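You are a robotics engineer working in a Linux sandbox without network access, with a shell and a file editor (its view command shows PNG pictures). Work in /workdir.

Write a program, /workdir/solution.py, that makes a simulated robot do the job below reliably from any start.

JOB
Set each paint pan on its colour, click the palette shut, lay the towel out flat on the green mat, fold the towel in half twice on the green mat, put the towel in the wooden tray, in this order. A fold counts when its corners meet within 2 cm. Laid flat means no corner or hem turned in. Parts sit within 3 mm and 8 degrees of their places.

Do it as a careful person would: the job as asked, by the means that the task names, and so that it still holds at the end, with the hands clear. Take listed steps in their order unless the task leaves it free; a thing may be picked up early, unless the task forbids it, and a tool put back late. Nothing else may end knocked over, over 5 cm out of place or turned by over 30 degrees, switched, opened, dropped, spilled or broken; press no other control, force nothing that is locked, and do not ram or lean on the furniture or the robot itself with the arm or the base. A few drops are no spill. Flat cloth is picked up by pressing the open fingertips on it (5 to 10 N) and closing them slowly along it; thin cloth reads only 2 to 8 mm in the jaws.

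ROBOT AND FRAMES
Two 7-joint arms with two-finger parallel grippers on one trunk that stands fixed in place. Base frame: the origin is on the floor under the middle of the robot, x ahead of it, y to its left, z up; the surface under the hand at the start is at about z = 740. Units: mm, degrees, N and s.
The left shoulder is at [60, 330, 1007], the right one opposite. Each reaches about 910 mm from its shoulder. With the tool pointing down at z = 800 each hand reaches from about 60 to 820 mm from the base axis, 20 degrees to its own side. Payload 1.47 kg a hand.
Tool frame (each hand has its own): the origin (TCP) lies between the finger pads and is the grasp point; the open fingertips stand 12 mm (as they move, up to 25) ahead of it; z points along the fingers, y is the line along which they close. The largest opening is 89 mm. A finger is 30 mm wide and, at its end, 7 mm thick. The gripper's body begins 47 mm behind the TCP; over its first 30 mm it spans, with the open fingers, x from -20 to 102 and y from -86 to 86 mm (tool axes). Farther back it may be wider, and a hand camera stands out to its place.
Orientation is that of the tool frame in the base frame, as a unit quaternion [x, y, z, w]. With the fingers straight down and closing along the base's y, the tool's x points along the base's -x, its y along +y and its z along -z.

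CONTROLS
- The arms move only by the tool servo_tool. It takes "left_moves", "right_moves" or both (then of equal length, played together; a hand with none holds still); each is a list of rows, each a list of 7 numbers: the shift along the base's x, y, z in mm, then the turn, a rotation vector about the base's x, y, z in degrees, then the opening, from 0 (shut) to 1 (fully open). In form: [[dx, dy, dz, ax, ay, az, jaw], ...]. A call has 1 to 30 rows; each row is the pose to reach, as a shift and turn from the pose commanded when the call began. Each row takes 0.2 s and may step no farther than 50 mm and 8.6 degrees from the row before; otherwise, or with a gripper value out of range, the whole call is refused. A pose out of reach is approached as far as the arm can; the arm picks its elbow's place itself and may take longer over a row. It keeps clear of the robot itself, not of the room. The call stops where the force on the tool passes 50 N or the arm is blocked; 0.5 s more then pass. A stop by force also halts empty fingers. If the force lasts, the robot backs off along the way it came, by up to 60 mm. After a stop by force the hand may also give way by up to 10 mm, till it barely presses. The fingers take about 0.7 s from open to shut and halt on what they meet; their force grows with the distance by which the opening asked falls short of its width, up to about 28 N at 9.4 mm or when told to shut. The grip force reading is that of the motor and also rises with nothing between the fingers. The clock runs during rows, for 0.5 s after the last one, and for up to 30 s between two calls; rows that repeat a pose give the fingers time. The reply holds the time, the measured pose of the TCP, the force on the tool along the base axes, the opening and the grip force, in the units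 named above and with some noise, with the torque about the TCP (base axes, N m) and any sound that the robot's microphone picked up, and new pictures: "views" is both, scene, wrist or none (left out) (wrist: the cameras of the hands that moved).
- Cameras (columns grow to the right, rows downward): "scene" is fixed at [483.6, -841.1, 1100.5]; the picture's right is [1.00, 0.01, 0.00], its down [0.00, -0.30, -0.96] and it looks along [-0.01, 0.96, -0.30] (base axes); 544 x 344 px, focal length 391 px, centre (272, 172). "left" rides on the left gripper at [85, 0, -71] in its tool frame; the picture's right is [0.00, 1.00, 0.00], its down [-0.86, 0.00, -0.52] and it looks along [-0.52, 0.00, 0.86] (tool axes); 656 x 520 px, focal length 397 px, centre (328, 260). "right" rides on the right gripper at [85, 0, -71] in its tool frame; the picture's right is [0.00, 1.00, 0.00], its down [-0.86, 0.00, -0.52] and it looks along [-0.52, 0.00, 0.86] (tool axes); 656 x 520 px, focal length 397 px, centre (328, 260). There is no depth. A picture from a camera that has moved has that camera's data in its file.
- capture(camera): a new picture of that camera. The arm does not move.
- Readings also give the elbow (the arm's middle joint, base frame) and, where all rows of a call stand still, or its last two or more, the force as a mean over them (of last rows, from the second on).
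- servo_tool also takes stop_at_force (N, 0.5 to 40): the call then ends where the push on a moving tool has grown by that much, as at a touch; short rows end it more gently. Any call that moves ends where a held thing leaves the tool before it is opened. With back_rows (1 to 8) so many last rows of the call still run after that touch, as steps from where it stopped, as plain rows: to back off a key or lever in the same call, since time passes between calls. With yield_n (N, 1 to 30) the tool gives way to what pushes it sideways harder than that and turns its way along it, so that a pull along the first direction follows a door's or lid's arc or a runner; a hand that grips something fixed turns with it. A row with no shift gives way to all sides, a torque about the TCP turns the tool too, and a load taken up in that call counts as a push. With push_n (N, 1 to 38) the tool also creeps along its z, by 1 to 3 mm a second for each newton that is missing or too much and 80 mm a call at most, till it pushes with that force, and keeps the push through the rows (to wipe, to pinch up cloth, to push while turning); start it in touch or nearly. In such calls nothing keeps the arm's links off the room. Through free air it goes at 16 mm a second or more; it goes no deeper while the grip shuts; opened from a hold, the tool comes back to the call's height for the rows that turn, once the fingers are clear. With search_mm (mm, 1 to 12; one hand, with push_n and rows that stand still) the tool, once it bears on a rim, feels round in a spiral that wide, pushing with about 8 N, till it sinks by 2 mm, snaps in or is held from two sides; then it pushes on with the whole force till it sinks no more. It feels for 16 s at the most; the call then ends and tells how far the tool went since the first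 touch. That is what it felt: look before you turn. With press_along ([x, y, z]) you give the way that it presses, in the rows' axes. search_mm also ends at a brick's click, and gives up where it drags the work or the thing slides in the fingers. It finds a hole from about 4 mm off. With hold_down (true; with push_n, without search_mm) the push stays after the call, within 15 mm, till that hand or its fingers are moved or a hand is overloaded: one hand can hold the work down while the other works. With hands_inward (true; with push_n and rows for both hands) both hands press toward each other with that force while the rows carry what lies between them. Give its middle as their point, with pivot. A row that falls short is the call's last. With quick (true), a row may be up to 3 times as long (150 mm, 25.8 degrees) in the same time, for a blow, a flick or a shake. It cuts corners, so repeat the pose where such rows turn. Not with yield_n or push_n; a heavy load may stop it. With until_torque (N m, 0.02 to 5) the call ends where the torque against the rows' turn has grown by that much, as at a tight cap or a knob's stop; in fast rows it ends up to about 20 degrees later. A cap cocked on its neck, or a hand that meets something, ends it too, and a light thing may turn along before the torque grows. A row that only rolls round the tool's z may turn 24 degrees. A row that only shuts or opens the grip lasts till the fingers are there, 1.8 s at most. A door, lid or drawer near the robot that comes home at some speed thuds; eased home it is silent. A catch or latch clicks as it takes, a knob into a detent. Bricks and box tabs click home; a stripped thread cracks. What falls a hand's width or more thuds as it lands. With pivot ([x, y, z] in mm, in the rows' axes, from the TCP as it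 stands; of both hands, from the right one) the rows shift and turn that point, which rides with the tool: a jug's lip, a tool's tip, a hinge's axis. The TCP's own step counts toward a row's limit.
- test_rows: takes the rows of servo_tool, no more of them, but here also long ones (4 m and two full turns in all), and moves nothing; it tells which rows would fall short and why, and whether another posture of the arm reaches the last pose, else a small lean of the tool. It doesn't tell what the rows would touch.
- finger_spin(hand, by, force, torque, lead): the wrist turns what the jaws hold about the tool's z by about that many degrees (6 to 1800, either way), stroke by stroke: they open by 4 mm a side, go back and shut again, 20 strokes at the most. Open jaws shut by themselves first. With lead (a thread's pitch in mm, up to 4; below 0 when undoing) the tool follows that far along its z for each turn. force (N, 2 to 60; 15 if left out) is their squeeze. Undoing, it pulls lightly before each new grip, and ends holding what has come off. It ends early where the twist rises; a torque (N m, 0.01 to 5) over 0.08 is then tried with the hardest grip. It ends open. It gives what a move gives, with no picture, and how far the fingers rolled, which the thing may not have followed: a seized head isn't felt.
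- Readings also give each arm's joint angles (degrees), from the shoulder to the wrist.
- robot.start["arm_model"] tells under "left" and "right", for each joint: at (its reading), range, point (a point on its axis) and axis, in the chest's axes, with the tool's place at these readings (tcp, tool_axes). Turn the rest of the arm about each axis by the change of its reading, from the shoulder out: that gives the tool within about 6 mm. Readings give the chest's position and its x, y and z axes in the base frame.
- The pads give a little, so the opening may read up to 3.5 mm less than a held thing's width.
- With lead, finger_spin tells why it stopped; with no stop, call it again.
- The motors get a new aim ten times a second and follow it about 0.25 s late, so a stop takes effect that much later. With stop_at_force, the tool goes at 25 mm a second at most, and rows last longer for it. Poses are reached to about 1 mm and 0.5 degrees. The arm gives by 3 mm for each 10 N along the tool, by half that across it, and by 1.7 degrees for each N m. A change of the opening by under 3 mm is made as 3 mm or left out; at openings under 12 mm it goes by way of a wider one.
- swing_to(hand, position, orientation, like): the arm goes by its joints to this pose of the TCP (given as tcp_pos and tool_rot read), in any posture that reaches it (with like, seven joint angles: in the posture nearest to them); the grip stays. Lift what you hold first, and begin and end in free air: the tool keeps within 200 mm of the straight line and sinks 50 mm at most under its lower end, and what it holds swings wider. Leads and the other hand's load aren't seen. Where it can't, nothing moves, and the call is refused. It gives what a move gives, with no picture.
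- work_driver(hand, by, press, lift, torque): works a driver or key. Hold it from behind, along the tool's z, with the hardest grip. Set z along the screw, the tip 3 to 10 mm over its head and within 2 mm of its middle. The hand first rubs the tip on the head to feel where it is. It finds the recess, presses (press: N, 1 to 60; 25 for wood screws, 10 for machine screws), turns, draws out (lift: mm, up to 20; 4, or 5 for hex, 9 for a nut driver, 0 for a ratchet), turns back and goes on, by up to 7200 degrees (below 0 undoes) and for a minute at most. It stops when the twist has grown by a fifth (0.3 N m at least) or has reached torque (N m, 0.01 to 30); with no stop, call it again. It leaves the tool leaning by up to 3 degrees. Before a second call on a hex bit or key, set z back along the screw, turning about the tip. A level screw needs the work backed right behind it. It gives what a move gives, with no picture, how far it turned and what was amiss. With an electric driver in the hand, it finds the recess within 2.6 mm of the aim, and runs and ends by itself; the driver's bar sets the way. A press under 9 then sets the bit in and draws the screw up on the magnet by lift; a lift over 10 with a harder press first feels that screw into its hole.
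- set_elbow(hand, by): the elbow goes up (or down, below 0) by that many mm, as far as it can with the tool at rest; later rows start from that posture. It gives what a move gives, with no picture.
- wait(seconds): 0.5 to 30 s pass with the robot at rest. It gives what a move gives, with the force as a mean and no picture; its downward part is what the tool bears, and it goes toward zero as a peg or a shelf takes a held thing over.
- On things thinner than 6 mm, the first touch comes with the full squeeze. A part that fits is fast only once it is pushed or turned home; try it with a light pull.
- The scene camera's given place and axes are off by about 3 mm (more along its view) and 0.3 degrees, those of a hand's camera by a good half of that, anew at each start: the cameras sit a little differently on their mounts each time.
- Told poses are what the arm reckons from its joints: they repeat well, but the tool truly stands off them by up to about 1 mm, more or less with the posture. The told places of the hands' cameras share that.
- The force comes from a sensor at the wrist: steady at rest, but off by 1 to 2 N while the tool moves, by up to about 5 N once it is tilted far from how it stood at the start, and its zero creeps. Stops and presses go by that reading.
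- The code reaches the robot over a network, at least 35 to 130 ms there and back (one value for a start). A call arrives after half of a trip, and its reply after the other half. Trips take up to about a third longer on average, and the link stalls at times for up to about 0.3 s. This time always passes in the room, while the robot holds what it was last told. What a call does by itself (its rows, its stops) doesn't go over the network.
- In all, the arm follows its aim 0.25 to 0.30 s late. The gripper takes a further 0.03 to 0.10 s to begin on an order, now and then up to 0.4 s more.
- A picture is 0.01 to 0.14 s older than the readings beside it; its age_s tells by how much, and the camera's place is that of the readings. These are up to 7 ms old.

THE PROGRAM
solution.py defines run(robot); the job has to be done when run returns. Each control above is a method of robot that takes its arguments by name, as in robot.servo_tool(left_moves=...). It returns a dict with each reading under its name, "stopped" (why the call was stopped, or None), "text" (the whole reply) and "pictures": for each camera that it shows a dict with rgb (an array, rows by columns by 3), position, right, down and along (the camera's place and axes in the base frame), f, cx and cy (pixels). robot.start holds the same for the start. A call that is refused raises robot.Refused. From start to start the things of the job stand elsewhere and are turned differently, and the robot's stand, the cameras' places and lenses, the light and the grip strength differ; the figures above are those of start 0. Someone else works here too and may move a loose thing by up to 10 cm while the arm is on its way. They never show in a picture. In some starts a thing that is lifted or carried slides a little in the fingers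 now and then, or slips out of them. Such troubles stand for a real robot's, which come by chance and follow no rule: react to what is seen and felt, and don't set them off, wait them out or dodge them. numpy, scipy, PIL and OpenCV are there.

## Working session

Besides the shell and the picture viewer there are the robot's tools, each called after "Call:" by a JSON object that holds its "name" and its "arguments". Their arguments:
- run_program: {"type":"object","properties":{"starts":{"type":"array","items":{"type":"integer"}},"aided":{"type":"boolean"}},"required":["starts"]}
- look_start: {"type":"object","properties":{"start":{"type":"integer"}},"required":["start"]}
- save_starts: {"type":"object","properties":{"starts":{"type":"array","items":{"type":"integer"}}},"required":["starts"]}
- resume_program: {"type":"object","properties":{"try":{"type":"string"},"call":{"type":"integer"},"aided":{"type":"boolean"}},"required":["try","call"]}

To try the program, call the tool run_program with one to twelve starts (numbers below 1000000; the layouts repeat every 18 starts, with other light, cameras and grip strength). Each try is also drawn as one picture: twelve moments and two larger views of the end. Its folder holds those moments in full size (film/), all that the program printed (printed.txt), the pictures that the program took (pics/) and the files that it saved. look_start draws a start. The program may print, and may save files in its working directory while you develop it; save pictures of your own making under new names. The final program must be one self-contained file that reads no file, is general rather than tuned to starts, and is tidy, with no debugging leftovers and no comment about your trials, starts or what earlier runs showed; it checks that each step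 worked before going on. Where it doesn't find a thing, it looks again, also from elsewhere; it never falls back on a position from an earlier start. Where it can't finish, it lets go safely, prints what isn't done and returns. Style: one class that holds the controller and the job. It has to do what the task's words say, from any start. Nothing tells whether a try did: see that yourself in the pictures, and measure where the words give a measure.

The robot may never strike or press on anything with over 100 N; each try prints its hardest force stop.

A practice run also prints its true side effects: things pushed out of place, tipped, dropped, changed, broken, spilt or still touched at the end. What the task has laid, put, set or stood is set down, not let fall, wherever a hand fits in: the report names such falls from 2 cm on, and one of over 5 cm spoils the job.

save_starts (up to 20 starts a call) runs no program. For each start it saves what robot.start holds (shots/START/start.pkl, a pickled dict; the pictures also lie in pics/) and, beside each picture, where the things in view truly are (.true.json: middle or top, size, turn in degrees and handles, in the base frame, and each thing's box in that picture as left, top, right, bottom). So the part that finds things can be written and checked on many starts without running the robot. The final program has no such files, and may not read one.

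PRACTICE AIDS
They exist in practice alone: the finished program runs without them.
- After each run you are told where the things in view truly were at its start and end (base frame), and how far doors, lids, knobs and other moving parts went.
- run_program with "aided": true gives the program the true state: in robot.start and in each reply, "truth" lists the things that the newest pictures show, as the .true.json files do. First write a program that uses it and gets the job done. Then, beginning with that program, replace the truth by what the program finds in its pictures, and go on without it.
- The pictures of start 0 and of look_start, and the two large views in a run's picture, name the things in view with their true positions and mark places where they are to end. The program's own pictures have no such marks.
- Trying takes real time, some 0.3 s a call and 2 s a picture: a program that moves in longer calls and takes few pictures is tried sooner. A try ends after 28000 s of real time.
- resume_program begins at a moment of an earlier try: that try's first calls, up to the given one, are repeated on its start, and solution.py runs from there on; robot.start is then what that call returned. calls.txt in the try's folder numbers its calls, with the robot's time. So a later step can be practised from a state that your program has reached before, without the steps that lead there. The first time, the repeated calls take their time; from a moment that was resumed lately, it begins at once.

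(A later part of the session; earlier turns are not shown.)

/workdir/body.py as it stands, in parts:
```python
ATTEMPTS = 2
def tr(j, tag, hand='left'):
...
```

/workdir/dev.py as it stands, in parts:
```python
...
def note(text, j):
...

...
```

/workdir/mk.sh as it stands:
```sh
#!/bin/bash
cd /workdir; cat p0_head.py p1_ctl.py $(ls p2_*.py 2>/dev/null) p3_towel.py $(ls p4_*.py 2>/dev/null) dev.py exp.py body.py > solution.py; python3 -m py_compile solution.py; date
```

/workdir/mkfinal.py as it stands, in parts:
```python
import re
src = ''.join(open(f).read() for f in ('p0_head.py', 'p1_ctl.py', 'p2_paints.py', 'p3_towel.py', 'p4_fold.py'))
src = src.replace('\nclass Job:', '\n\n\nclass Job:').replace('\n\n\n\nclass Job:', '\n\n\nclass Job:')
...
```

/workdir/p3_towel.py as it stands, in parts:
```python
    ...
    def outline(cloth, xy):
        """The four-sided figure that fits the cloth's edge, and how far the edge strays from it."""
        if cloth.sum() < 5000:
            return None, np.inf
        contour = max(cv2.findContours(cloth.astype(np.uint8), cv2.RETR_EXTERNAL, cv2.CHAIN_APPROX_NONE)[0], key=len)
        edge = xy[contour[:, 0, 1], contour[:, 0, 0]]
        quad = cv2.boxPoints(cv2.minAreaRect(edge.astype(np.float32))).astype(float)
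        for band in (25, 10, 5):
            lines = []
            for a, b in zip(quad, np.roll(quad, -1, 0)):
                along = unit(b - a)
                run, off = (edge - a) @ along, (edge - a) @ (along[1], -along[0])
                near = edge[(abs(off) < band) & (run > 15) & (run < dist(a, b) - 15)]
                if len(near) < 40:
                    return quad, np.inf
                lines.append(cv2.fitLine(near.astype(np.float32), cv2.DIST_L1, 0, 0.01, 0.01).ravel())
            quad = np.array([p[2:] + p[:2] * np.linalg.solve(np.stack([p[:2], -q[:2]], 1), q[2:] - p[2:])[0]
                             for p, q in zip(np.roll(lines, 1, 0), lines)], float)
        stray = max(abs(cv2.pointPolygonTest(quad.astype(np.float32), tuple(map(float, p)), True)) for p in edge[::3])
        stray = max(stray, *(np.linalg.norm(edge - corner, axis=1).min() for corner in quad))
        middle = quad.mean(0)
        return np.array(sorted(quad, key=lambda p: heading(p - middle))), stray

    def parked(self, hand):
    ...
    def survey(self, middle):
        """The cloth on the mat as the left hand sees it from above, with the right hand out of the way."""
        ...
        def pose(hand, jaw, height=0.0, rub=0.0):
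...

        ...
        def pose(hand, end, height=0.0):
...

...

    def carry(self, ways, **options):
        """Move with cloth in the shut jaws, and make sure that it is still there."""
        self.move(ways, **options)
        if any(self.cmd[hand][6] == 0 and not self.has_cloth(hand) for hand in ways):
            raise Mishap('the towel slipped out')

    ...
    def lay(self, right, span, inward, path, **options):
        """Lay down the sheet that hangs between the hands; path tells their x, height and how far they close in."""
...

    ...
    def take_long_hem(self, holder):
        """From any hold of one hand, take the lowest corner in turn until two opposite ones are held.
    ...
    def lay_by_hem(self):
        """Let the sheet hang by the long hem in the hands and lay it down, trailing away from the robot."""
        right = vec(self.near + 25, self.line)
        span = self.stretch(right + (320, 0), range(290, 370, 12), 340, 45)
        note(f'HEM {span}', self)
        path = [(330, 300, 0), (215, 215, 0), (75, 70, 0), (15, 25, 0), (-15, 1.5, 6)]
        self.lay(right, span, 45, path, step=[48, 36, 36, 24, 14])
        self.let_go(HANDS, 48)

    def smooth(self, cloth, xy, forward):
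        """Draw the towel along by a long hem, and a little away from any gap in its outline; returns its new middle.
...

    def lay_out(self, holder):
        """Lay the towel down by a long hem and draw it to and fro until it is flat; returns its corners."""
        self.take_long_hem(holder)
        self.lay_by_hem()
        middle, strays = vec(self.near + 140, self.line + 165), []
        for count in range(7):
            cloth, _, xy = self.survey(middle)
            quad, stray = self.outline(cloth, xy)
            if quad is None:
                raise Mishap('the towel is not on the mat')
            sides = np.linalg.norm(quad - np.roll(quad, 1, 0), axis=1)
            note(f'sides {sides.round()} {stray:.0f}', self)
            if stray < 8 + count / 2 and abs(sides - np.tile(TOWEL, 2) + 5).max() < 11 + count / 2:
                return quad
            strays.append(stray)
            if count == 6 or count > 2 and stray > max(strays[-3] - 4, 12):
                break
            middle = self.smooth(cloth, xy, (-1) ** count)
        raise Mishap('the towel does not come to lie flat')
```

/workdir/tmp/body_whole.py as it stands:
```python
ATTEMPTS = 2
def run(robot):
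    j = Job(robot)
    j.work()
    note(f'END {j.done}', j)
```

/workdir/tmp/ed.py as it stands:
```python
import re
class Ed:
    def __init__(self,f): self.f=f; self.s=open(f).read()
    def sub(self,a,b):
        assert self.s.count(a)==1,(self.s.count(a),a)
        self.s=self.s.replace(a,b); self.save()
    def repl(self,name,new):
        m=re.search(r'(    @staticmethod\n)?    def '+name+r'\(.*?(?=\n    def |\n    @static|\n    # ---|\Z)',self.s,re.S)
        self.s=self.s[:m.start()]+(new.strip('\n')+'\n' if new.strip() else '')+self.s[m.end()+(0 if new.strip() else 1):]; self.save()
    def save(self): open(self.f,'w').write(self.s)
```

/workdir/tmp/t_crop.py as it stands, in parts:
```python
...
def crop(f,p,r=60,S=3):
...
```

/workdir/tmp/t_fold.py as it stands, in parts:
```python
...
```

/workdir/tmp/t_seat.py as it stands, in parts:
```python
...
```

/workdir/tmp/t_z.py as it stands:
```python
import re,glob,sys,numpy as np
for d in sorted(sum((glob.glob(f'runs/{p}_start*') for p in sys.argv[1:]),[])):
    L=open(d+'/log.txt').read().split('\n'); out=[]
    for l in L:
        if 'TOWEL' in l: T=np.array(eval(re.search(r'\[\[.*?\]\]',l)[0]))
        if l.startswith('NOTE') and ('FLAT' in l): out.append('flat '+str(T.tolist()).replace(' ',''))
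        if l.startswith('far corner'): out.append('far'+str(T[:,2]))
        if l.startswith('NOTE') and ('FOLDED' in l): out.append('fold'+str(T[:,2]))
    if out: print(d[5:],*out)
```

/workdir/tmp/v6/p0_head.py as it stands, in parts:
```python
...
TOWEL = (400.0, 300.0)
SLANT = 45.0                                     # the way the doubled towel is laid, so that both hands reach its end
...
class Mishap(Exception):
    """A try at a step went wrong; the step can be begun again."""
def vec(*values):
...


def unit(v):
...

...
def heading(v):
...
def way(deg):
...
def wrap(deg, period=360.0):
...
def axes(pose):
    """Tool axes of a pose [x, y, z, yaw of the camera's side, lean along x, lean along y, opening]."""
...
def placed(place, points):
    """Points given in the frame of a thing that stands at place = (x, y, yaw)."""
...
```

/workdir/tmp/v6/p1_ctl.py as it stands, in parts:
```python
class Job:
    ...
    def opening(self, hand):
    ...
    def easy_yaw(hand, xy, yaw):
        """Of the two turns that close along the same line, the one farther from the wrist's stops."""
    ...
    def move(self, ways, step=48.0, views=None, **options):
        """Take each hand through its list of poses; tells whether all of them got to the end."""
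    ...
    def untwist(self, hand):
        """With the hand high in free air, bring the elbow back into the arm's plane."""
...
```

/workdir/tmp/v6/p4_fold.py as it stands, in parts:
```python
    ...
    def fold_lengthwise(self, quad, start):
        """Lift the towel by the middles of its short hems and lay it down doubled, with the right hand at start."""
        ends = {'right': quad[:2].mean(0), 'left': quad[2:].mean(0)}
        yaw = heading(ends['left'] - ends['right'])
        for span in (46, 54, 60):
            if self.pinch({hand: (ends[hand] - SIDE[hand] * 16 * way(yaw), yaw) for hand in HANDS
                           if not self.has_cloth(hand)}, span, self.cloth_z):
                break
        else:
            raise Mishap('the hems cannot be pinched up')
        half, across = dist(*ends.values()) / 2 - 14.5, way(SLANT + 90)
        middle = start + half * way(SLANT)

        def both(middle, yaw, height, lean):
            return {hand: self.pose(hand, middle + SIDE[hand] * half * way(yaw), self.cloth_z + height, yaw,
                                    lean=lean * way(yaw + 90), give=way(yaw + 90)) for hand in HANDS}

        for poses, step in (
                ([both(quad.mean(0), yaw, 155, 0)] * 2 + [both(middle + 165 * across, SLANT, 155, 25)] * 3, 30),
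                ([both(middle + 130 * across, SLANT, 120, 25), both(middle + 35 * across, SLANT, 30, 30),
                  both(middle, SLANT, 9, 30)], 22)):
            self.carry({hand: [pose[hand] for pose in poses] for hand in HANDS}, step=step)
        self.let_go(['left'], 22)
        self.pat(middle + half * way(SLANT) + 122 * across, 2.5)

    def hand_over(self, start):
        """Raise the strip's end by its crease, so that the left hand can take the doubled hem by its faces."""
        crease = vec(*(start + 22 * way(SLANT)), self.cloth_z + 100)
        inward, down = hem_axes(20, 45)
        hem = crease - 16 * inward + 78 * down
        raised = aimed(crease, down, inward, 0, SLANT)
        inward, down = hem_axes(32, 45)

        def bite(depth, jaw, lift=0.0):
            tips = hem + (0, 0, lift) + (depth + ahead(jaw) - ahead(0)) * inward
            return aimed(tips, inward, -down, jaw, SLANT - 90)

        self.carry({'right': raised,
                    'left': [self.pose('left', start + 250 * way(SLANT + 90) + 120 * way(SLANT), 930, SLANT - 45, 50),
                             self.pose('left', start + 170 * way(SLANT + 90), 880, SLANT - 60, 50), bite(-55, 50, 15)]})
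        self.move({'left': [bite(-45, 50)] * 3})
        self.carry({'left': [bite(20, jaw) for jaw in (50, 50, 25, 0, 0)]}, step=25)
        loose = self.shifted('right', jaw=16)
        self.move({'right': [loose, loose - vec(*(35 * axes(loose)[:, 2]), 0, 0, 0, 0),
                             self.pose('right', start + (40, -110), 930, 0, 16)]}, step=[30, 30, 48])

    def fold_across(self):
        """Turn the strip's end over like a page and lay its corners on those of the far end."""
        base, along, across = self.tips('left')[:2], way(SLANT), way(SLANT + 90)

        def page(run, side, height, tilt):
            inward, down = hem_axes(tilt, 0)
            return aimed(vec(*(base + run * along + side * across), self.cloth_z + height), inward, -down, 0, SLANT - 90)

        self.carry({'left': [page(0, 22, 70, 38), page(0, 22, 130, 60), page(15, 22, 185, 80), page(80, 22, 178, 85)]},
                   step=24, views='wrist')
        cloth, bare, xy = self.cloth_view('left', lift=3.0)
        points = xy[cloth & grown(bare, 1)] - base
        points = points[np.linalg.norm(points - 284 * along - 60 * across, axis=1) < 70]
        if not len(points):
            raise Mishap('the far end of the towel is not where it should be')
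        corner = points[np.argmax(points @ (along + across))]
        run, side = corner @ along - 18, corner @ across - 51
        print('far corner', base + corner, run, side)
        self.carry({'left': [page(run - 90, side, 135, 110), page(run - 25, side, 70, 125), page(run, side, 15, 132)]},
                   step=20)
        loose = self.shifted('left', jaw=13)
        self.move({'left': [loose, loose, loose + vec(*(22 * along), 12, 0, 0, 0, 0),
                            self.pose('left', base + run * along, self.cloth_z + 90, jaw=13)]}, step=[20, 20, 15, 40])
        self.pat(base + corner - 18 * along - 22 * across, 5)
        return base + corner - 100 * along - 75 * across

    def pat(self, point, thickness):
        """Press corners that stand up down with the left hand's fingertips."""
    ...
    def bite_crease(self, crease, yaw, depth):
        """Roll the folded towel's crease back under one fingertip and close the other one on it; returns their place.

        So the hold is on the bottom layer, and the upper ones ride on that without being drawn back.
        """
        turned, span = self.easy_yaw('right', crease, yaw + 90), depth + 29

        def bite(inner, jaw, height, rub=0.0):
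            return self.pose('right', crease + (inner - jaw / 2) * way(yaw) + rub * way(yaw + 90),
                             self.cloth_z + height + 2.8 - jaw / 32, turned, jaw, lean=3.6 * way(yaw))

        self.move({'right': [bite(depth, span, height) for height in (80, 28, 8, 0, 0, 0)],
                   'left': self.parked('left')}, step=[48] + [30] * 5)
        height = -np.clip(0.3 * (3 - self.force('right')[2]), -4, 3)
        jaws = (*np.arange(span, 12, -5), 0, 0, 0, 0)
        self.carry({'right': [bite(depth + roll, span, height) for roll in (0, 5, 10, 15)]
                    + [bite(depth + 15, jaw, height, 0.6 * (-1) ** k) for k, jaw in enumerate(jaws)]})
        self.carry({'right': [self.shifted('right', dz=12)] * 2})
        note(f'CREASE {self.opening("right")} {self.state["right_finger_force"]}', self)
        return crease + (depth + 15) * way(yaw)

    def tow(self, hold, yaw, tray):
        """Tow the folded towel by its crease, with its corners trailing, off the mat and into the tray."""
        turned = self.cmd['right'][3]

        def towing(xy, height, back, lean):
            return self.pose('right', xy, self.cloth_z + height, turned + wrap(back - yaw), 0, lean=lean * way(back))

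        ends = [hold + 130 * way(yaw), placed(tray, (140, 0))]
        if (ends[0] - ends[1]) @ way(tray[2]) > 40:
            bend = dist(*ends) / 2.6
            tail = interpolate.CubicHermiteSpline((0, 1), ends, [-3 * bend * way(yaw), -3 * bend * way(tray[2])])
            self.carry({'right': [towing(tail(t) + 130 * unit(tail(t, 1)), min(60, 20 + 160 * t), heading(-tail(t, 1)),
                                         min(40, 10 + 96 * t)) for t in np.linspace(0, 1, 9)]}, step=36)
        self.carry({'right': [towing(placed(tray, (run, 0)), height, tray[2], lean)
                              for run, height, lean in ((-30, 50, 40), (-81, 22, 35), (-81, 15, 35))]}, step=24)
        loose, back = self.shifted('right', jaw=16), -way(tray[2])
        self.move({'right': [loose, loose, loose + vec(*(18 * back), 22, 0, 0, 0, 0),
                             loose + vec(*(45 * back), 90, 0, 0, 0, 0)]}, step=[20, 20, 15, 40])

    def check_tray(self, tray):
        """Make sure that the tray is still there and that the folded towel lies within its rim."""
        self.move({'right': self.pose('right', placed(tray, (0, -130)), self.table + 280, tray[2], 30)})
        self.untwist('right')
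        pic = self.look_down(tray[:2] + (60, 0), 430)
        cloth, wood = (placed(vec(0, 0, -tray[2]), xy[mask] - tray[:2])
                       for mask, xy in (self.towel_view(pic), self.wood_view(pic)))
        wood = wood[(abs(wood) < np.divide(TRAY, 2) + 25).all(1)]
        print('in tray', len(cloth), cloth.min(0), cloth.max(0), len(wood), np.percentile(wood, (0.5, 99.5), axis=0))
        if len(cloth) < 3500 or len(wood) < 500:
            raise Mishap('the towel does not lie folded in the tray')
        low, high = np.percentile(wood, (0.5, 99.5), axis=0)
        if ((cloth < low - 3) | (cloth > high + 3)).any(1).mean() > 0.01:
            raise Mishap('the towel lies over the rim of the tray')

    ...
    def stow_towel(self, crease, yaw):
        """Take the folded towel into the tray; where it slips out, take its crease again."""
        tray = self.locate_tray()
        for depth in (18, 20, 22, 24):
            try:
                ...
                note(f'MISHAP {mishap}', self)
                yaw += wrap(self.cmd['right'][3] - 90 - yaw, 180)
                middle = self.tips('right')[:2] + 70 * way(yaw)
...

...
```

View /workdir/tmp/m.png

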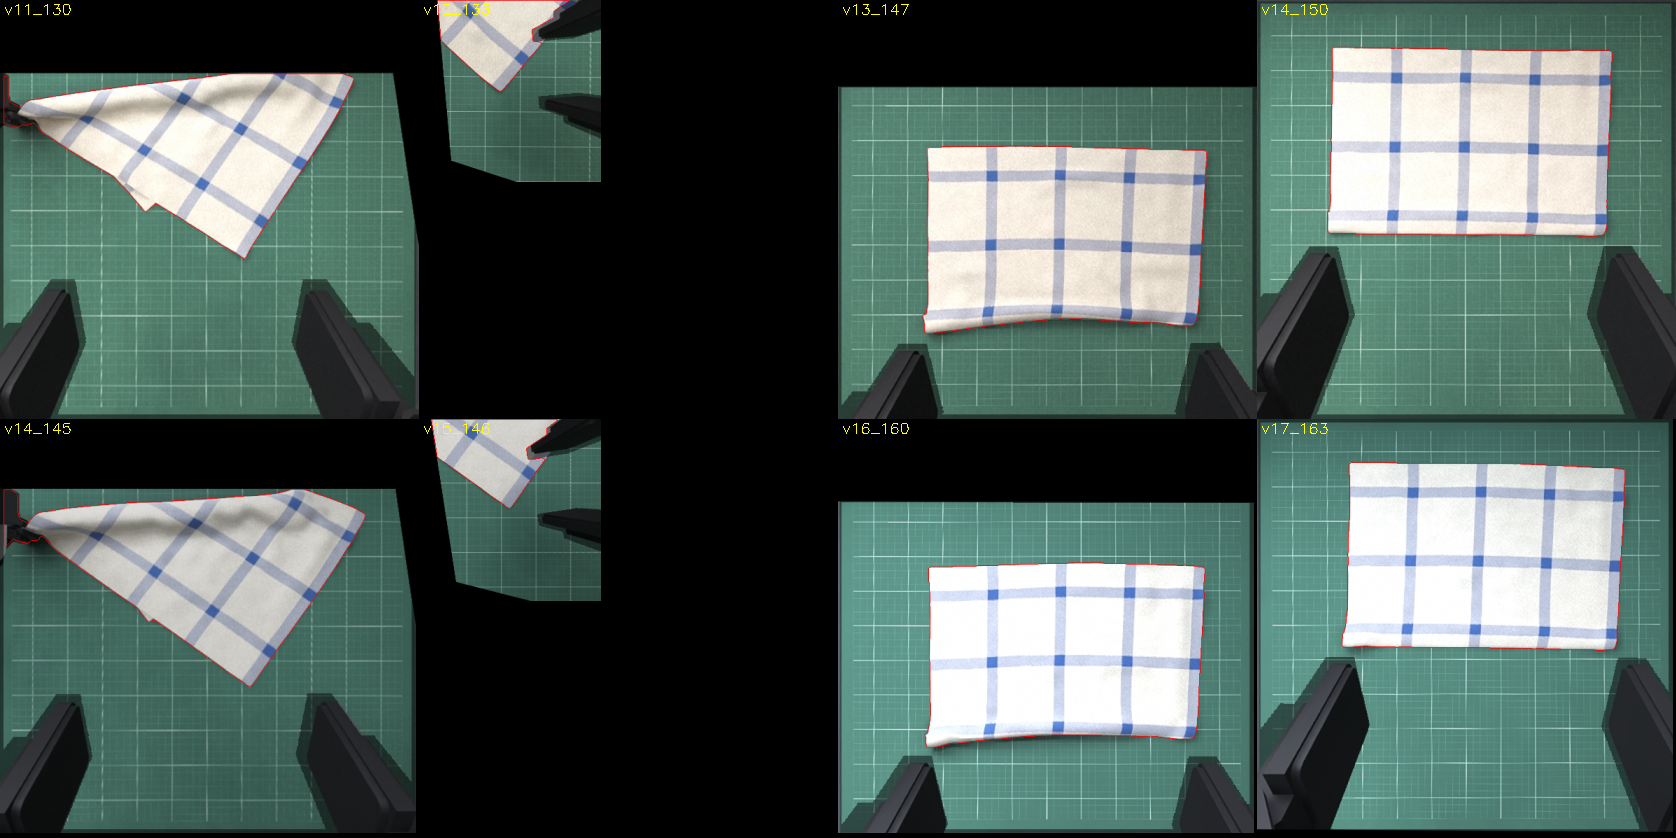

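```bash
cd /workdir && python3 - <<'E'
import sys; sys.path.insert(0,'tmp')
from ed import Ed
e=Ed('p3_towel.py')
e.sub("""        path = [(330, 300, 0), (215, 215, 0), (75, 70, 0), (15, 25, 0), (-15, 1.5, 6)]
        self.lay(right, span, 45, path, step=[48, 36, 36, 24, 14])
""","""        path = [(330, 300, 0), (215, 215, 0), (75, 75, 0), (-12, 34, 0), (-12, 34, 0), (4, 3, 6)]
        self.lay(right, span, 45, path, step=[48, 36, 36, 28, 28, 10])
""")
e.sub('''        """Let the sheet hang by the long hem in the hands and lay it down, trailing away from the robot."""
''','''        """Let the sheet hang by the long hem in the hands and lay it down, trailing away from the robot.

        The hands go a little way back as they land, so that the margin which droops before them is laid outward.
        """
''')
e.sub('''        """The four-sided figure that fits the cloth's edge, and how far the edge strays from it."""
        if cloth.sum() < 5000:
            return None, np.inf
''','''        """The four-sided figure that fits the cloth's edge, how far the edge strays from it, and where it does most."""
        if cloth.sum() < 50000:
            raise Mishap('the towel does not lie open')
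''')
e.sub("return quad, np.inf","return quad, 99.0, None")
e.sub("""        stray = max(abs(cv2.pointPolygonTest(quad.astype(np.float32), tuple(map(float, p)), True)) for p in edge[::3])
        stray = max(stray, *(np.linalg.norm(edge - corner, axis=1).min() for corner in quad))
        middle = quad.mean(0)
        return np.array(sorted(quad, key=lambda p: heading(p - middle))), stray
""","""        middle, ring = quad.mean(0), np.linspace(quad, np.roll(quad, 1, 0), 40).reshape(-1, 2)
        strays = np.linalg.norm(ring[:, None] - edge, axis=-1).min(1)
        return np.array(sorted(quad, key=lambda p: heading(p - middle))), strays.max(), ring[strays.argmax()]
""")
e.sub('''    def carry(self, ways''','''    def brush(self, hand, points, outward, layers):
        """Wipe outward with the fingertips just over the cloth, and press down what stands up at each point."""
        yaw = self.easy_yaw(hand, points[0], heading(outward))
        path = []
        for point in points:
            for back, height in ((35, 50), (35, 10), (0, 3), (0, 0), (0, 0), (0, 50)):
                path.append(self.pose(hand, point - back * outward, self.cloth_z + 0.7 * layers + height, yaw, 13))
                path[-1][2] += abs(axes(path[-1])[2, :2]) @ (15, 13)
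        self.move({hand: path}, step=[48, 24, 12, 12, 12, 25] * len(points))

    def carry(self, ways''')
e.repl('lay_out','''
    def lay_out(self, holder):
        """Lay the towel down by a long hem and draw it to and fro until it is flat; returns its corners."""
        self.take_long_hem(holder)
        self.lay_by_hem()
        middle, faults, slides = vec(self.near + 140, self.line + 165), [], 0
        for count in range(9):
            cloth, _, xy = self.survey(middle)
            quad, stray, worst = self.outline(cloth, xy)
            sides = np.linalg.norm(quad - np.roll(quad, 1, 0), axis=1)
            note(f'sides {sides.round()} {stray:.0f}', self)
            faults.append(max(stray, abs(sides - np.tile(TOWEL, 2) + 5).max() - 3))
            if faults[-1] < 8 + min(count, 6) / 2:
                return quad
            stuck = count > 2 and faults[-1] > faults[-3] - 4
            if faults[-1] < 20 and (stuck or count > 3) and count - slides < 3:
                hem = (worst - quad.mean(0)) / TOWEL[::-1]
                outward = unit(hem * (abs(hem) > 0.4))
                self.brush('left' if worst[1] > middle[1] else 'right', [worst - 10 * outward], outward, 1)
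            elif stuck:
                break
            else:
                middle, slides = self.smooth(cloth, xy, (-1) ** slides), slides + 1
        raise Mishap('the towel does not come to lie flat')
''')
e=Ed('p4_fold.py')
e.sub("self.pat(middle + half * way(SLANT) + 122 * across, 2.5)","self.brush('left', [middle + half * way(SLANT) + 124 * across], way(SLANT + 45), 2)")
e.sub("self.pat(base + corner - 18 * along - 22 * across, 5)","self.brush('left', [base + corner - 24 * along - 36 * across, base + corner - 10 * (along + across)], along, 4)")
e.repl('pat','')
e.sub("corner @ across - 51","corner @ across - 54")
e.sub("turned, span = self.easy_yaw('right', crease, yaw + 90), depth + 29","turned, span = yaw - 90, depth + 29")
e.sub("min(40, 10 + 96 * t)) for t","min(22, 10 + 96 * t)) for t")
e.sub("((-30, 50, 40), (-81, 22, 35)","((-30, 50, 35), (-81, 22, 35)")
e.sub("yaw += wrap(self.cmd['right'][3] - 90 - yaw, 180)","yaw = self.cmd['right'][3] + 90")
E
grep -n "pat(" p*.py; sed -n '/def brush/,/def carry/p' p3_towel.py
```

```text
    def brush(self, hand, points, outward, layers):
        """Wipe outward with the fingertips just over the cloth, and press down what stands up at each point."""
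        yaw = self.easy_yaw(hand, points[0], heading(outward))
        path = []
        for point in points:
            for back, height in ((35, 50), (35, 10), (0, 3), (0, 0), (0, 0), (0, 50)):
                path.append(self.pose(hand, point - back * outward, self.cloth_z + 0.7 * layers + height, yaw, 13))
                path[-1][2] += abs(axes(path[-1])[2, :2]) @ (15, 13)
        self.move({hand: path}, step=[48, 24, 12, 12, 12, 25] * len(points))

    def carry(self, ways, **options):
```

```bash
cd /workdir && python3 - <<'E'
import sys; sys.path.insert(0,'tmp')
from ed import Ed
e=Ed('p3_towel.py')
e.repl('brush','''
    def brush(self, points, outward, layers):
        """Wipe outward with the left fingertips just over the cloth, and press down what stands up at each point."""
        yaw, path = self.easy_yaw('left', points[0], heading(outward)), []
        for point in points:
            for back, height in ((35, 50), (35, 10), (0, 3), (0, 0), (0, 0), (0, 50)):
                path.append(self.pose('left', point - back * outward, self.cloth_z + 0.7 * layers + height, yaw, 13))
                path[-1][2] += abs(axes(path[-1])[2, :2]) @ (15, 13)
        self.move({'left': path}, step=[48, 24, 12, 12, 12, 25] * len(points))
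''')
e.sub("self.brush('left' if worst[1] > middle[1] else 'right', [worst","self.brush([worst")
e=Ed('p4_fold.py')
e.s=e.s.replace("self.brush('left', ","self.brush("); e.save()
e.sub("""        self.move({'right': self.pose('right', placed(tray, (0, -130)), self.table + 280, tray[2], 30)})
        self.untwist('right')
""","")
E
for r in runs/069_* runs/082_* runs/085_*; do grep -B3 "^far corner" $r/log.txt | grep "^\[" | tail -1 | cut -c1-100; done; cp tmp/body_whole.py body.py; sed -i 's/ATTEMPTS = 2/ATTEMPTS = 3/' body.py; ./mk.sh
```

```text
[265 servo t=657.8 +3.6 real 20] l 424.6 173 944.3 -45 3.8 3.5 2.9 F[0.0,-0.2,0.7] g28 q[2,-15,22,13
[117 servo t=289.3 +3.6 real 25] l 425.1 173 944.2 -45 3.8 3.4 2.7 F[0.7,0.1,0.0] g28 q[1,-15,22,135
[84 servo t=220.4 +3.7 real 26] l 424.5 245.2 943.1 -44.7 3.7 3.8 2.9 F[0.4,-0.8,0.6] g28 q[-81,60,1
[72 servo t=187.2 +3.6 real 20] l 424.5 173.3 944.2 -44.9 3.7 3.6 2.9 F[0.2,0.1,-0.2] g23 q[11,-14,1
[176 servo t=348.8 +3.6 real 22] l 424.3 198.9 942.6 -44.9 3.9 3.5 2.8 F[-0.2,-0.3,0.3] g27 q[1,-17,
[202 servo t=413.3 +3.6 real 18] l 424 173.1 944.3 -45.3 3.8 3.5 2.7 F[0.0,-0.2,-0.2] g28 q[-93,25,1
[182 servo t=351.0 +3.7 real 24] l 424 173.4 944.5 -45.1 3.5 3.7 2.9 F[0.0,0.1,-0.3] g28 q[0,-15,25,
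[210 servo t=397.4 +3.7 real 21] l 423.8 254.2 944.2 -44.7 3.4 3.2 2.9 F[-0.2,-0.7,0.3] g28 q[-2,-20
[253 servo t=547.4 +3.6 real 30] l 424.1 173.7 944.8 -45.1 3.7 3.8 2.8 F[-1.0,0.4,-0.6] g28 q[-2,-15
[182 servo t=365.8 +3.7 real 24] l 424 248.5 943.9 -44.8 3.7 3.7 2.9 F[0.6,-0.2,-0.1] g22 q[-2,-20,1
[167 servo t=342.5 +3.6 real 20] l 424.9 246 944.2 -45.3 3.7 3.5 2.7 F[0.4,-0.2,-0.4] g28 q[0,-19,13
[292 servo t=537.2 +4.5 real 48] l 424.2 253 945 -45.2 3.8 3.5 2.7 F[0.3,0.7,0.0] g28 q[3,-19,10,141
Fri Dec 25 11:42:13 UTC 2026
```

```bash
cd /workdir && python3 - <<'E'
import sys; sys.path.insert(0,'tmp')
from ed import Ed
e=Ed('p4_fold.py')
e.sub("""        self.carry({'left': [bite(20, jaw) for jaw in (50, 50, 25, 0, 0)]}, step=25)
""","""        self.move({'left': [bite(20, jaw) for jaw in (50, 50, 25, 0, 0)]}, step=25)
        if not 2.2 < self.opening('left') < 4.5:
            raise Mishap('the doubled hem is not between the fingers')
""")
E
./mk.sh; mkdir -p tmp/v7; cp p?_*.py tmp/v7/
```

```text
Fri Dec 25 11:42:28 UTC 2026
```

Call:
{"name": "run_program", "arguments": {"starts": [36,44,46,48], "aided": true}}

```text
start 36: the program ran to its end; ended at 396 s after 181 calls; force stops 0; side effects: none; picture: runs/087_start36/film.png
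truly, at the start (base frame, mm): pocket palette middle [465.0, -110.0, 745.0], turned -90.0 degrees; paint pan middle [521.0, -86.0, 747.0], turned -2.0 degrees; paint pan middle [461.0, -230.0, 747.0], turned 122.0 degrees; paint pan middle [640.0, -126.0, 747.0], turned -105.0 degrees; paint pan middle [531.0, -196.0, 747.0], turned -78.0 degrees; paint pan middle [614.0, -45.0, 747.0], turned 100.0 degrees; paint pan middle [585.0, -139.0, 747.0], turned -96.0 degrees; paint pan middle [679.0, -187.0, 747.0], turned -143.0 degrees; palette lid middle [585.0, -259.0, 750.0], turned -178.0 degrees; towel middle [754.0, -119.0, 758.0], its own corners [[761.0, -68.0, 754.0], [821.0, -216.0, 741.0], [757.0, -147.0, 772.0], [662.0, -8.0, 741.0]], 26% lying open; green mat top [490.0, 305.0, 742.0], turned 90.0 degrees; cloth tray top [318.0, -150.0, 745.0], turned -90.0 degrees; wooden tray middle [318.0, -150.0, 752.0], turned -90.0 degrees
truly, at the end (base frame, mm): pocket palette middle [466.0, -109.0, 745.0], turned -90.0 degrees; palette lid middle [467.0, -109.0, 756.0], turned -90.0 degrees; towel middle [315.0, -158.0, 749.0], its own corners [[242.0, -64.0, 751.0], [246.0, -64.0, 748.0], [246.0, -65.0, 746.0], [242.0, -63.0, 753.0]], 26% lying open; green mat top [490.0, 305.0, 742.0], turned 90.0 degrees; cloth tray top [319.0, -160.0, 745.0], turned -90.0 degrees; wooden tray middle [319.0, -160.0, 752.0], turned -90.0 degrees; folded t-shirt middle [509.0, 762.0, 771.0], turned -89.0 degrees; fabric stamp middle [242.0, 665.0, 766.0], turned -76.0 degrees; stamp holder middle [325.0, 765.0, 750.0], turned -90.0 degrees; folded t-shirt middle [518.0, 767.0, 750.0], turned -91.0 degrees; fabric stamp middle [242.0, 730.0, 766.0], turned -83.0 degrees
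107 TIP [445. 312. 766.] L 421 tw 0 [203, 113, 215, 311, 118, 393]
109 BITE left 2.2 [203, 113, 215, 311, 118, 393]
115 TRI right top right [(176, -6, 96, 246), (193, 10, 100, 341)] [254, 256, 321, 308, 84, 410]
123 TIP [456. 249. 763.] L 469 tw 0 [155, 255, 377, 227, 156, 466]
125 BITE right 1.5 [155, 255, 377, 227, 156, 466]
134 TRI right top right [(178, -5, 96, 247), (199, 15, 98, 376)] [294, 257, 388, 371, 149, 473]
147 HEM 345.665 [295, 255, 387, 336, 134, 479]
150 sides [392. 227. 390. 251.] 10 [210, 256, 373, 397, 431, 467]
153 sides [393. 287. 390. 295.] 16 [292, 294, 392, 394, 486, 494]
156 sides [394. 290. 392. 293.] 5 [296, 294, 392, 396, 489, 495]
156 FLAT [296, 294, 392, 396, 489, 495]
172 FOLDED [9, 4, 10, 21, 14, 17]
176 CREASE 6.7 14.6 [9, 4, 10, 21, 14, 17]
181 END 4 [2, 2, 5, 8, 6, 6]

start 44: the program ran to its end; ended at 412 s after 193 calls; force stops 0; side effects: none; picture: runs/087_start44/film.png
truly, at the start (base frame, mm): pocket palette middle [465.0, -260.0, 745.0], turned -90.0 degrees; paint pan middle [522.0, -208.0, 747.0], turned -89.0 degrees; paint pan middle [529.0, -255.0, 747.0], turned 24.0 degrees; paint pan middle [636.0, -307.0, 747.0], turned -73.0 degrees; paint pan middle [706.0, -352.0, 747.0], turned 116.0 degrees; paint pan middle [577.0, -216.0, 747.0], turned 101.0 degrees; paint pan middle [600.0, -167.0, 747.0], turned -162.0 degrees; paint pan middle [585.0, -324.0, 747.0], turned -102.0 degrees; palette lid middle [568.0, -400.0, 750.0], turned 0.0 degrees; towel middle [759.0, -222.0, 757.0], its own corners [[765.0, -195.0, 741.0], [840.0, -308.0, 742.0], [755.0, -219.0, 781.0], [662.0, -131.0, 743.0]], 26% lying open; green mat top [490.0, 155.0, 742.0], turned 90.0 degrees; cloth tray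 top [318.0, -300.0, 745.0], turned -90.0 degrees; wooden tray middle [318.0, -300.0, 752.0], turned -90.0 degrees
truly, at the end (base frame, mm): pocket palette middle [465.0, -259.0, 745.0], turned -90.0 degrees; palette lid middle [465.0, -259.0, 756.0], turned 90.0 degrees; towel middle [312.0, -293.0, 749.0], its own corners [[251.0, -192.0, 750.0], [236.0, -202.0, 748.0], [236.0, -203.0, 746.0], [251.0, -196.0, 752.0]], 27% lying open; green mat top [490.0, 155.0, 742.0], turned 90.0 degrees; cloth tray top [318.0, -300.0, 745.0], turned -90.0 degrees; folded t-shirt middle [509.0, 612.0, 771.0], turned -89.0 degrees; wooden tray middle [318.0, -300.0, 752.0], turned -90.0 degrees; stamp holder middle [325.0, 615.0, 750.0], turned -90.0 degrees; folded t-shirt middle [518.0, 617.0, 750.0], turned -91.0 degrees; fabric stamp middle [242.0, 515.0, 766.0], turned -76.0 degrees; fabric stamp middle [242.0, 580.0, 766.0], turned -83.0 degrees; fabric stamp middle [242.0, 645.0, 766.0], turned -87.0 degrees; fabric stamp middle [242.0, 710.0, 766.0], turned -99.0 degrees
116 TIP [453. 190. 764.] L 438 tw 0 [218, 139, 225, 321, 111, 405]
118 BITE left 1.7 [218, 139, 225, 321, 111, 405]
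125 TRI right top right [(194, 9, 98, 343)] [208, 211, 319, 261, 108, 429]
136 TIP [449. 109. 758.] L 469 tw 0 [118, 241, 382, 240, 164, 471]
138 BITE right 2.1 [118, 241, 382, 240, 164, 471]
147 TRI right top right [(195, 10, 101, 371)] [297, 218, 378, 341, 160, 486]
160 HEM 347.45 [297, 217, 383, 309, 173, 483]
163 sides [395. 290. 396. 211.] 23 [280, 211, 382, 396, 465, 452]
166 sides [392. 290. 397. 294.] 9 [292, 293, 385, 396, 483, 493]
169 sides [387. 295. 397. 292.] 6 [294, 296, 385, 396, 485, 494]
169 FLAT [294, 296, 385, 396, 485, 494]
185 FOLDED [6, 3, 23, 29, 24, 29]
189 CREASE 6.1 15.8 [6, 3, 23, 29, 24, 29]
193 END 4 [4, 2, 18, 18, 19, 17]

start 46: the program ran to its end; ended at 453 s after 216 calls; force stops 0; side effects: none; picture: runs/087_start46/film.png
truly, at the start (base frame, mm): pocket palette middle [465.0, -210.0, 745.0], turned -90.0 degrees; paint pan middle [563.0, -108.0, 749.0], turned 154.0 degrees; paint pan middle [625.0, -112.0, 747.0], turned 13.0 degrees; paint pan middle [493.0, -412.0, 747.0], turned -92.0 degrees; paint pan middle [555.0, -191.0, 747.0], turned 72.0 degrees; paint pan middle [614.0, -197.0, 747.0], turned 82.0 degrees; paint pan middle [585.0, -272.0, 747.0], turned -108.0 degrees; paint pan middle [529.0, -259.0, 747.0], turned 124.0 degrees; palette lid middle [537.0, -348.0, 750.0], turned -1.0 degrees; towel middle [777.0, -199.0, 759.0], its own corners [[773.0, -163.0, 749.0], [836.0, -301.0, 741.0], [783.0, -224.0, 776.0], [680.0, -96.0, 741.0]], 25% lying open; green mat top [490.0, 205.0, 742.0], turned 90.0 degrees; cloth tray top [318.0, -250.0, 745.0], turned -90.0 degrees; wooden tray middle [318.0, -250.0, 752.0], turned -90.0 degrees
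truly, at the end (base frame, mm): pocket palette middle [467.0, -210.0, 745.0], turned -90.0 degrees; palette lid middle [467.0, -210.0, 756.0], turned 90.0 degrees; towel middle [313.0, -245.0, 749.0], its own corners [[242.0, -150.0, 750.0], [239.0, -152.0, 746.0], [241.0, -157.0, 749.0], [244.0, -149.0, 748.0]], 26% lying open; green mat top [490.0, 205.0, 742.0], turned 90.0 degrees; cloth tray top [318.0, -250.0, 745.0], turned -90.0 degrees; wooden tray middle [318.0, -250.0, 752.0], turned -90.0 degrees; folded t-shirt middle [509.0, 662.0, 771.0], turned -89.0 degrees; fabric stamp middle [242.0, 565.0, 766.0], turned -76.0 degrees; stamp holder middle [325.0, 665.0, 750.0], turned -90.0 degrees; folded t-shirt middle [518.0, 667.0, 750.0], turned -91.0 degrees; fabric stamp middle [242.0, 630.0, 766.0], turned -83.0 degrees; fabric stamp middle [242.0, 695.0, 766.0], turned -87.0 degrees
125 TIP [513. 270. 773.] L 326 tw 0 [225, 156, 106, 127, 113, 281]
127 BITE left 1.9 [225, 156, 106, 127, 113, 281]
134 TRI right top right [(167, 15, 77, 263)] [154, 182, 274, 134, 152, 315]
146 TIP [436. 156. 765.] L 443 tw 0 [189, 246, 393, 227, 153, 447]
148 BITE right 1.9 [189, 246, 393, 227, 153, 447]
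154 TRI right top left [(205, -10, 94, 264), (153, 21, 96, 376)] [226, 271, 387, 377, 184, 462]
161 TIP [449.  92. 769.] L 488 tw 0 [158, 248, 392, 258, 148, 486]
163 BITE right 1.6 [158, 248, 392, 258, 148, 486]
171 TRI left top left [(203, -11, 92, 366), (162, 17, 98, 207)] [219, 263, 379, 381, 181, 487]
182 HEM 323.66 [219, 293, 370, 377, 166, 482]
185 sides [393. 201. 374. 285.] 30 [157, 271, 369, 381, 410, 445]
188 sides [396. 171. 401. 295.] 63 [220, 291, 364, 387, 433, 471]
191 sides [392. 292. 392. 286.] 9 [296, 291, 392, 383, 480, 493]
191 FLAT [296, 291, 392, 383, 480, 493]
208 FOLDED [2, 5, 9, 10, 10, 8]
212 CREASE 4.8 22.3 [2, 5, 9, 10, 10, 8]
216 END 4 [3, 6, 5, 9, 7, 6]

start 48: the program ran to its end; ended at 395 s after 179 calls; force stops 0; side effects: none; picture: runs/087_start48/film.png
truly, at the start (base frame, mm): pocket palette middle [468.0, -165.0, 745.0], turned -86.0 degrees; paint pan middle [543.0, -113.0, 747.0], turned -75.0 degrees; paint pan middle [489.0, -292.0, 747.0], turned -176.0 degrees; paint pan middle [541.0, -227.0, 747.0], turned -44.0 degrees; paint pan middle [626.0, -175.0, 747.0], turned 6.0 degrees; paint pan middle [558.0, -167.0, 747.0], turned -96.0 degrees; paint pan middle [535.0, -64.0, 747.0], turned -10.0 degrees; paint pan middle [606.0, -223.0, 747.0], turned -58.0 degrees; palette lid middle [647.0, -331.0, 750.0], turned 13.0 degrees; towel middle [754.0, -169.0, 758.0], its own corners [[761.0, -118.0, 754.0], [821.0, -266.0, 741.0], [757.0, -197.0, 772.0], [662.0, -58.0, 741.0]], 26% lying open; green mat top [490.0, 255.0, 742.0], turned 90.0 degrees; cloth tray top [318.0, -200.0, 745.0], turned -90.0 degrees; wooden tray middle [318.0, -200.0, 752.0], turned -90.0 degrees
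truly, at the end (base frame, mm): pocket palette middle [471.0, -164.0, 745.0], turned -86.0 degrees; palette lid middle [471.0, -164.0, 755.0], turned 93.0 degrees; towel middle [309.0, -198.0, 749.0], its own corners [[232.0, -108.0, 754.0], [237.0, -107.0, 747.0], [241.0, -106.0, 746.0], [231.0, -109.0, 756.0]], 26% lying open; green mat top [490.0, 255.0, 742.0], turned 90.0 degrees; cloth tray top [318.0, -204.0, 745.0], turned -90.0 degrees; wooden tray middle [318.0, -204.0, 752.0], turned -90.0 degrees; folded t-shirt middle [509.0, 712.0, 771.0], turned -89.0 degrees; fabric stamp middle [242.0, 615.0, 766.0], turned -76.0 degrees; stamp holder middle [325.0, 715.0, 750.0], turned -90.0 degrees; folded t-shirt middle [518.0, 717.0, 750.0], turned -91.0 degrees; fabric stamp middle [242.0, 680.0, 766.0], turned -83.0 degrees; fabric stamp middle [242.0, 745.0, 766.0], turned -87.0 degrees; fabric stamp middle [242.0, 810.0, 766.0], turned -99.0 degrees
109 TIP [475. 244. 768.] L 421 tw 0 [218, 153, 230, 330, 113, 412]
111 BITE left 1.6 [218, 153, 230, 330, 113, 412]
117 TRI right top right [(192, 14, 99, 343), (139, -26, 122, 207)] [213, 218, 321, 272, 108, 407]
123 TIP [427. 142. 771.] L 458 tw 0 [91, 229, 383, 230, 160, 457]
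125 BITE right 1.6 [91, 229, 383, 230, 160, 457]
133 TRI right top right [(211, 10, 98, 376), (139, -18, 112, 209)] [297, 216, 385, 359, 172, 478]
146 HEM 345.8 [298, 215, 383, 336, 168, 478]
149 sides [390. 251. 393. 227.] 14 [230, 231, 369, 395, 433, 459]
152 sides [390. 287. 394. 293.] 14 [291, 296, 388, 393, 483, 494]
155 sides [390. 294. 392. 293.] 4 [293, 295, 391, 395, 488, 494]
155 FLAT [293, 295, 391, 395, 488, 494]
171 FOLDED [5, 5, 12, 18, 14, 16]
175 CREASE 5.3 27.8 [5, 5, 12, 18, 14, 16]
179 END 4 [2, 4, 9, 14, 12, 11]
```

```bash
cd /workdir && sed -i 's/print(.  .,l.split()\[2\],o,/print("  ",l.split()[2],/' tmp/t_fold.py && python3 tmp/t_fold.py 087; python3 tmp/t_z.py 087; python3 tmp/t_seat.py | tail -1; for r in runs/087_*; do grep "^seat" $r/log.txt | awk '{printf "%s%s%s ", $2,$3,$4} END{print ""}' | cut -c1-250;  grep -A2 "NOTE.*CREASE" $r/log.txt | grep "^\[" | cut -c1-120; grep "^packet" $r/log.txt; done; cat > tmp/t_c3.py <<'E'
import sys; sys.path.insert(0,'/workdir/tmp')
from t_crop import *
ims=[]
for d in sorted(glob.glob(f'runs/{sys.argv[1]}_start*')):
    L=open(d+'/log.txt').read(); v=re.findall(r'far corner \[ *([\d.]+) +([\d.]+)',L)
    if v: ims.append(crop(sorted(glob.glob(f'{d}/pics/*_left.png'))[-1],vec(*map(float,v[-1]),745)-(0,110,0),135,1.6))
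cv2.imwrite('tmp/m.png',np.hstack(ims))
E
python3 tmp/t_c3.py 087
```

```text
runs/087_start36
  far corner est [538. 433.] run/side [271.  18.] bottom u,n rel [0.0, 3.0] [-1.0, -1.0] held [[382, 290, 925], [376, 292, 929]]
   FOLDED u [ 8 12 21 29] n [-1 -1  5  2] z [743 745 746 745] [9, 4, 10, 21, 14, 17]
   END u [0 0 0 2] n [0 0 4 4] z [746 748 751 753] [2, 2, 5, 8, 6, 6]
runs/087_start44
  far corner est [539. 348.] run/side [265.  10.] bottom u,n rel [2.0, 3.0] [1.0, 1.0] held [[391, 211, 930], [380, 204, 932]]
   FOLDED u [16 18 37 42] n [ -1   1 -13 -14] z [743 745 744 744] [6, 3, 23, 29, 24, 29]
   END u [ 0  0 10  6] n [  0   0 -15 -15] z [746 748 750 752] [4, 2, 18, 18, 19, 17]
runs/087_start46
  far corner est [532. 348.] run/side [259.  15.] bottom u,n rel [6.0, 1.0] [-1.0, -3.0] held [[389, 216, 933], [396, 219, 932]]
   FOLDED u [20 17 26 25] n [-1 -3 -7 -8] z [743 746 747 745] [2, 5, 9, 10, 10, 8]
   END u [ 2 -2  4  6] n [ 1 -1 -2 -4] z [746 749 750 748] [3, 6, 5, 9, 7, 6]
runs/087_start48
  far corner est [538. 381.] run/side [270.  17.] bottom u,n rel [4.0, 1.0] [-6.0, -1.0] held [[384, 234, 925], [371, 229, 923]]
   FOLDED u [25 23 32 35] n [-8 -3  4  6] z [743 744 747 750] [5, 5, 12, 18, 14, 16]
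   END u [ 0  0 -2 -2] n [-2  2  7  8] z [746 747 754 756] [2, 4, 9, 14, 12, 11]
087_start36 flat [[298,63,743],[297,455,743],[591,455,743],[594,59,746]] far[925 745 743 929] fold[746 745 743 745]
087_start44 flat [[296,2,744],[291,387,743],[587,390,743],[590,-6,743]] far[930 745 743 932] fold[744 745 743 744]
087_start46 flat [[592,36,743],[585,428,743],[294,412,746],[296,29,743]] far[933 743 749 932] fold[747 743 746 745]
087_start48 flat [[301,3,743],[295,394,743],[590,396,743],[594,1,746]] far[925 743 743 923] fold[747 744 743 750]
085_start53 ['5.0'] X(2.0,1.8)[-1.4] (1.3,0.0)2[-1.6] (0.8,0.0)1[-2.] X(0.7,1.4)[0.3] (0.0,1.4)4[-0.3] X(1.3,0.8)[-0.6] (0.0,1.4)4[-0.4] (0.0,2.2)4[0.2] (1.3,1.6)2[-0.] (2.1,1.4)2[-0.7]
[0.0.]-0.2 [0.0.]0.0 [0.0.]-0.1 [0.0.]0.1 [0.0.]0.6 [0.0.]-0.1 [0.0.]0.1 [0.0.]-0.6 
[177 servo t=382.6 +4.5 real 67] r 316.6 -154.3 811.1 0 0.2 22.6 6.3 F[0.0,0.5,-0.5] g13 q[-91,52,95,164,-60,34,60]
[178 servo t=385.1 +2.5 real 39] r 316.3 -248.9 769.9 0.1 -0.3 36 5.2 F[-4.8,-0.1,21.6] g27 q[-113,65,75,164,-60,40,25]
packet 43.9583740234375 206.90381816858036 154.6636882878213 30838
[0.0.]4.3 [1.20.] [-1.20.] [0.1.2]-0.1 [0.0.]0.1 [0.0.]7.1 [1.20.] [0.0.]-0.7 [0.0.]-0.3 [0.0.]-0.4 [0.0.]-0.2 [0.0.]0.2 
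[190 servo t=405.5 +5.2 real 85] r 314.8 -297.7 824.6 0.2 -0 22.3 5.7 F[-0.1,0.4,-0.1] g16 q[9,-26,-19,168,20,41,-23]
[191 servo t=407.4 +1.9 real 34] r 314.6 -393.5 777.7 0.1 -0.2 34.8 5.7 F[-1.9,-1.4,-0.9] g15 q[10,0,-43,155,37,52,-64]
packet 40.74616241455078 209.23986557021408 161.34733956339693 32148
[0.0.]-0.3 [0.0.]-0.8 [0.0.]-0.5 [0.0.]-0.5 [0.0.]0.4 [0.0.]-0.2 [0.0.]-0.1 [0.0.]0.6 
[213 servo t=445.9 +4.8 real 42] r 317.5 -248.4 824.6 -0.5 -0 21.7 4.8 F[0.0,0.2,-0.3] g23 q[4,-25,0,168,35,40,-22]
[214 servo t=447.7 +1.8 real 19] r 317 -344.5 777.1 -0.4 -0.1 34.9 4.8 F[-0.1,0.2,-0.5] g23 q[-2,-3,-22,160,42,47,-60]
packet 43.53120803833008 203.54360042337402 153.8086448109404 30244
[0.0.]0.5 [0.0.]-0.5 [0.0.]-0.5 [0.0.]-0.5 [0.0.]-0.6 [0.0.]-0.1 [0.0.]-0.3 [0.0.]2.3 
[176 servo t=387.7 +4.6 real 64] r 313.2 -199.4 812 0 0.3 22.3 5.3 F[0.6,0.8,0.0] g28 q[21,-21,-3,169,41,30,-17]
[177 servo t=389.6 +1.9 real 34] r 313.5 -295.1 769.6 0.2 -0.1 35.7 4.8 F[-5.2,2.4,19.7] g28 q[14,-4,-29,163,51,43,-60]
packet 41.39152908325195 202.46737145981166 160.1250777305398 30982
```

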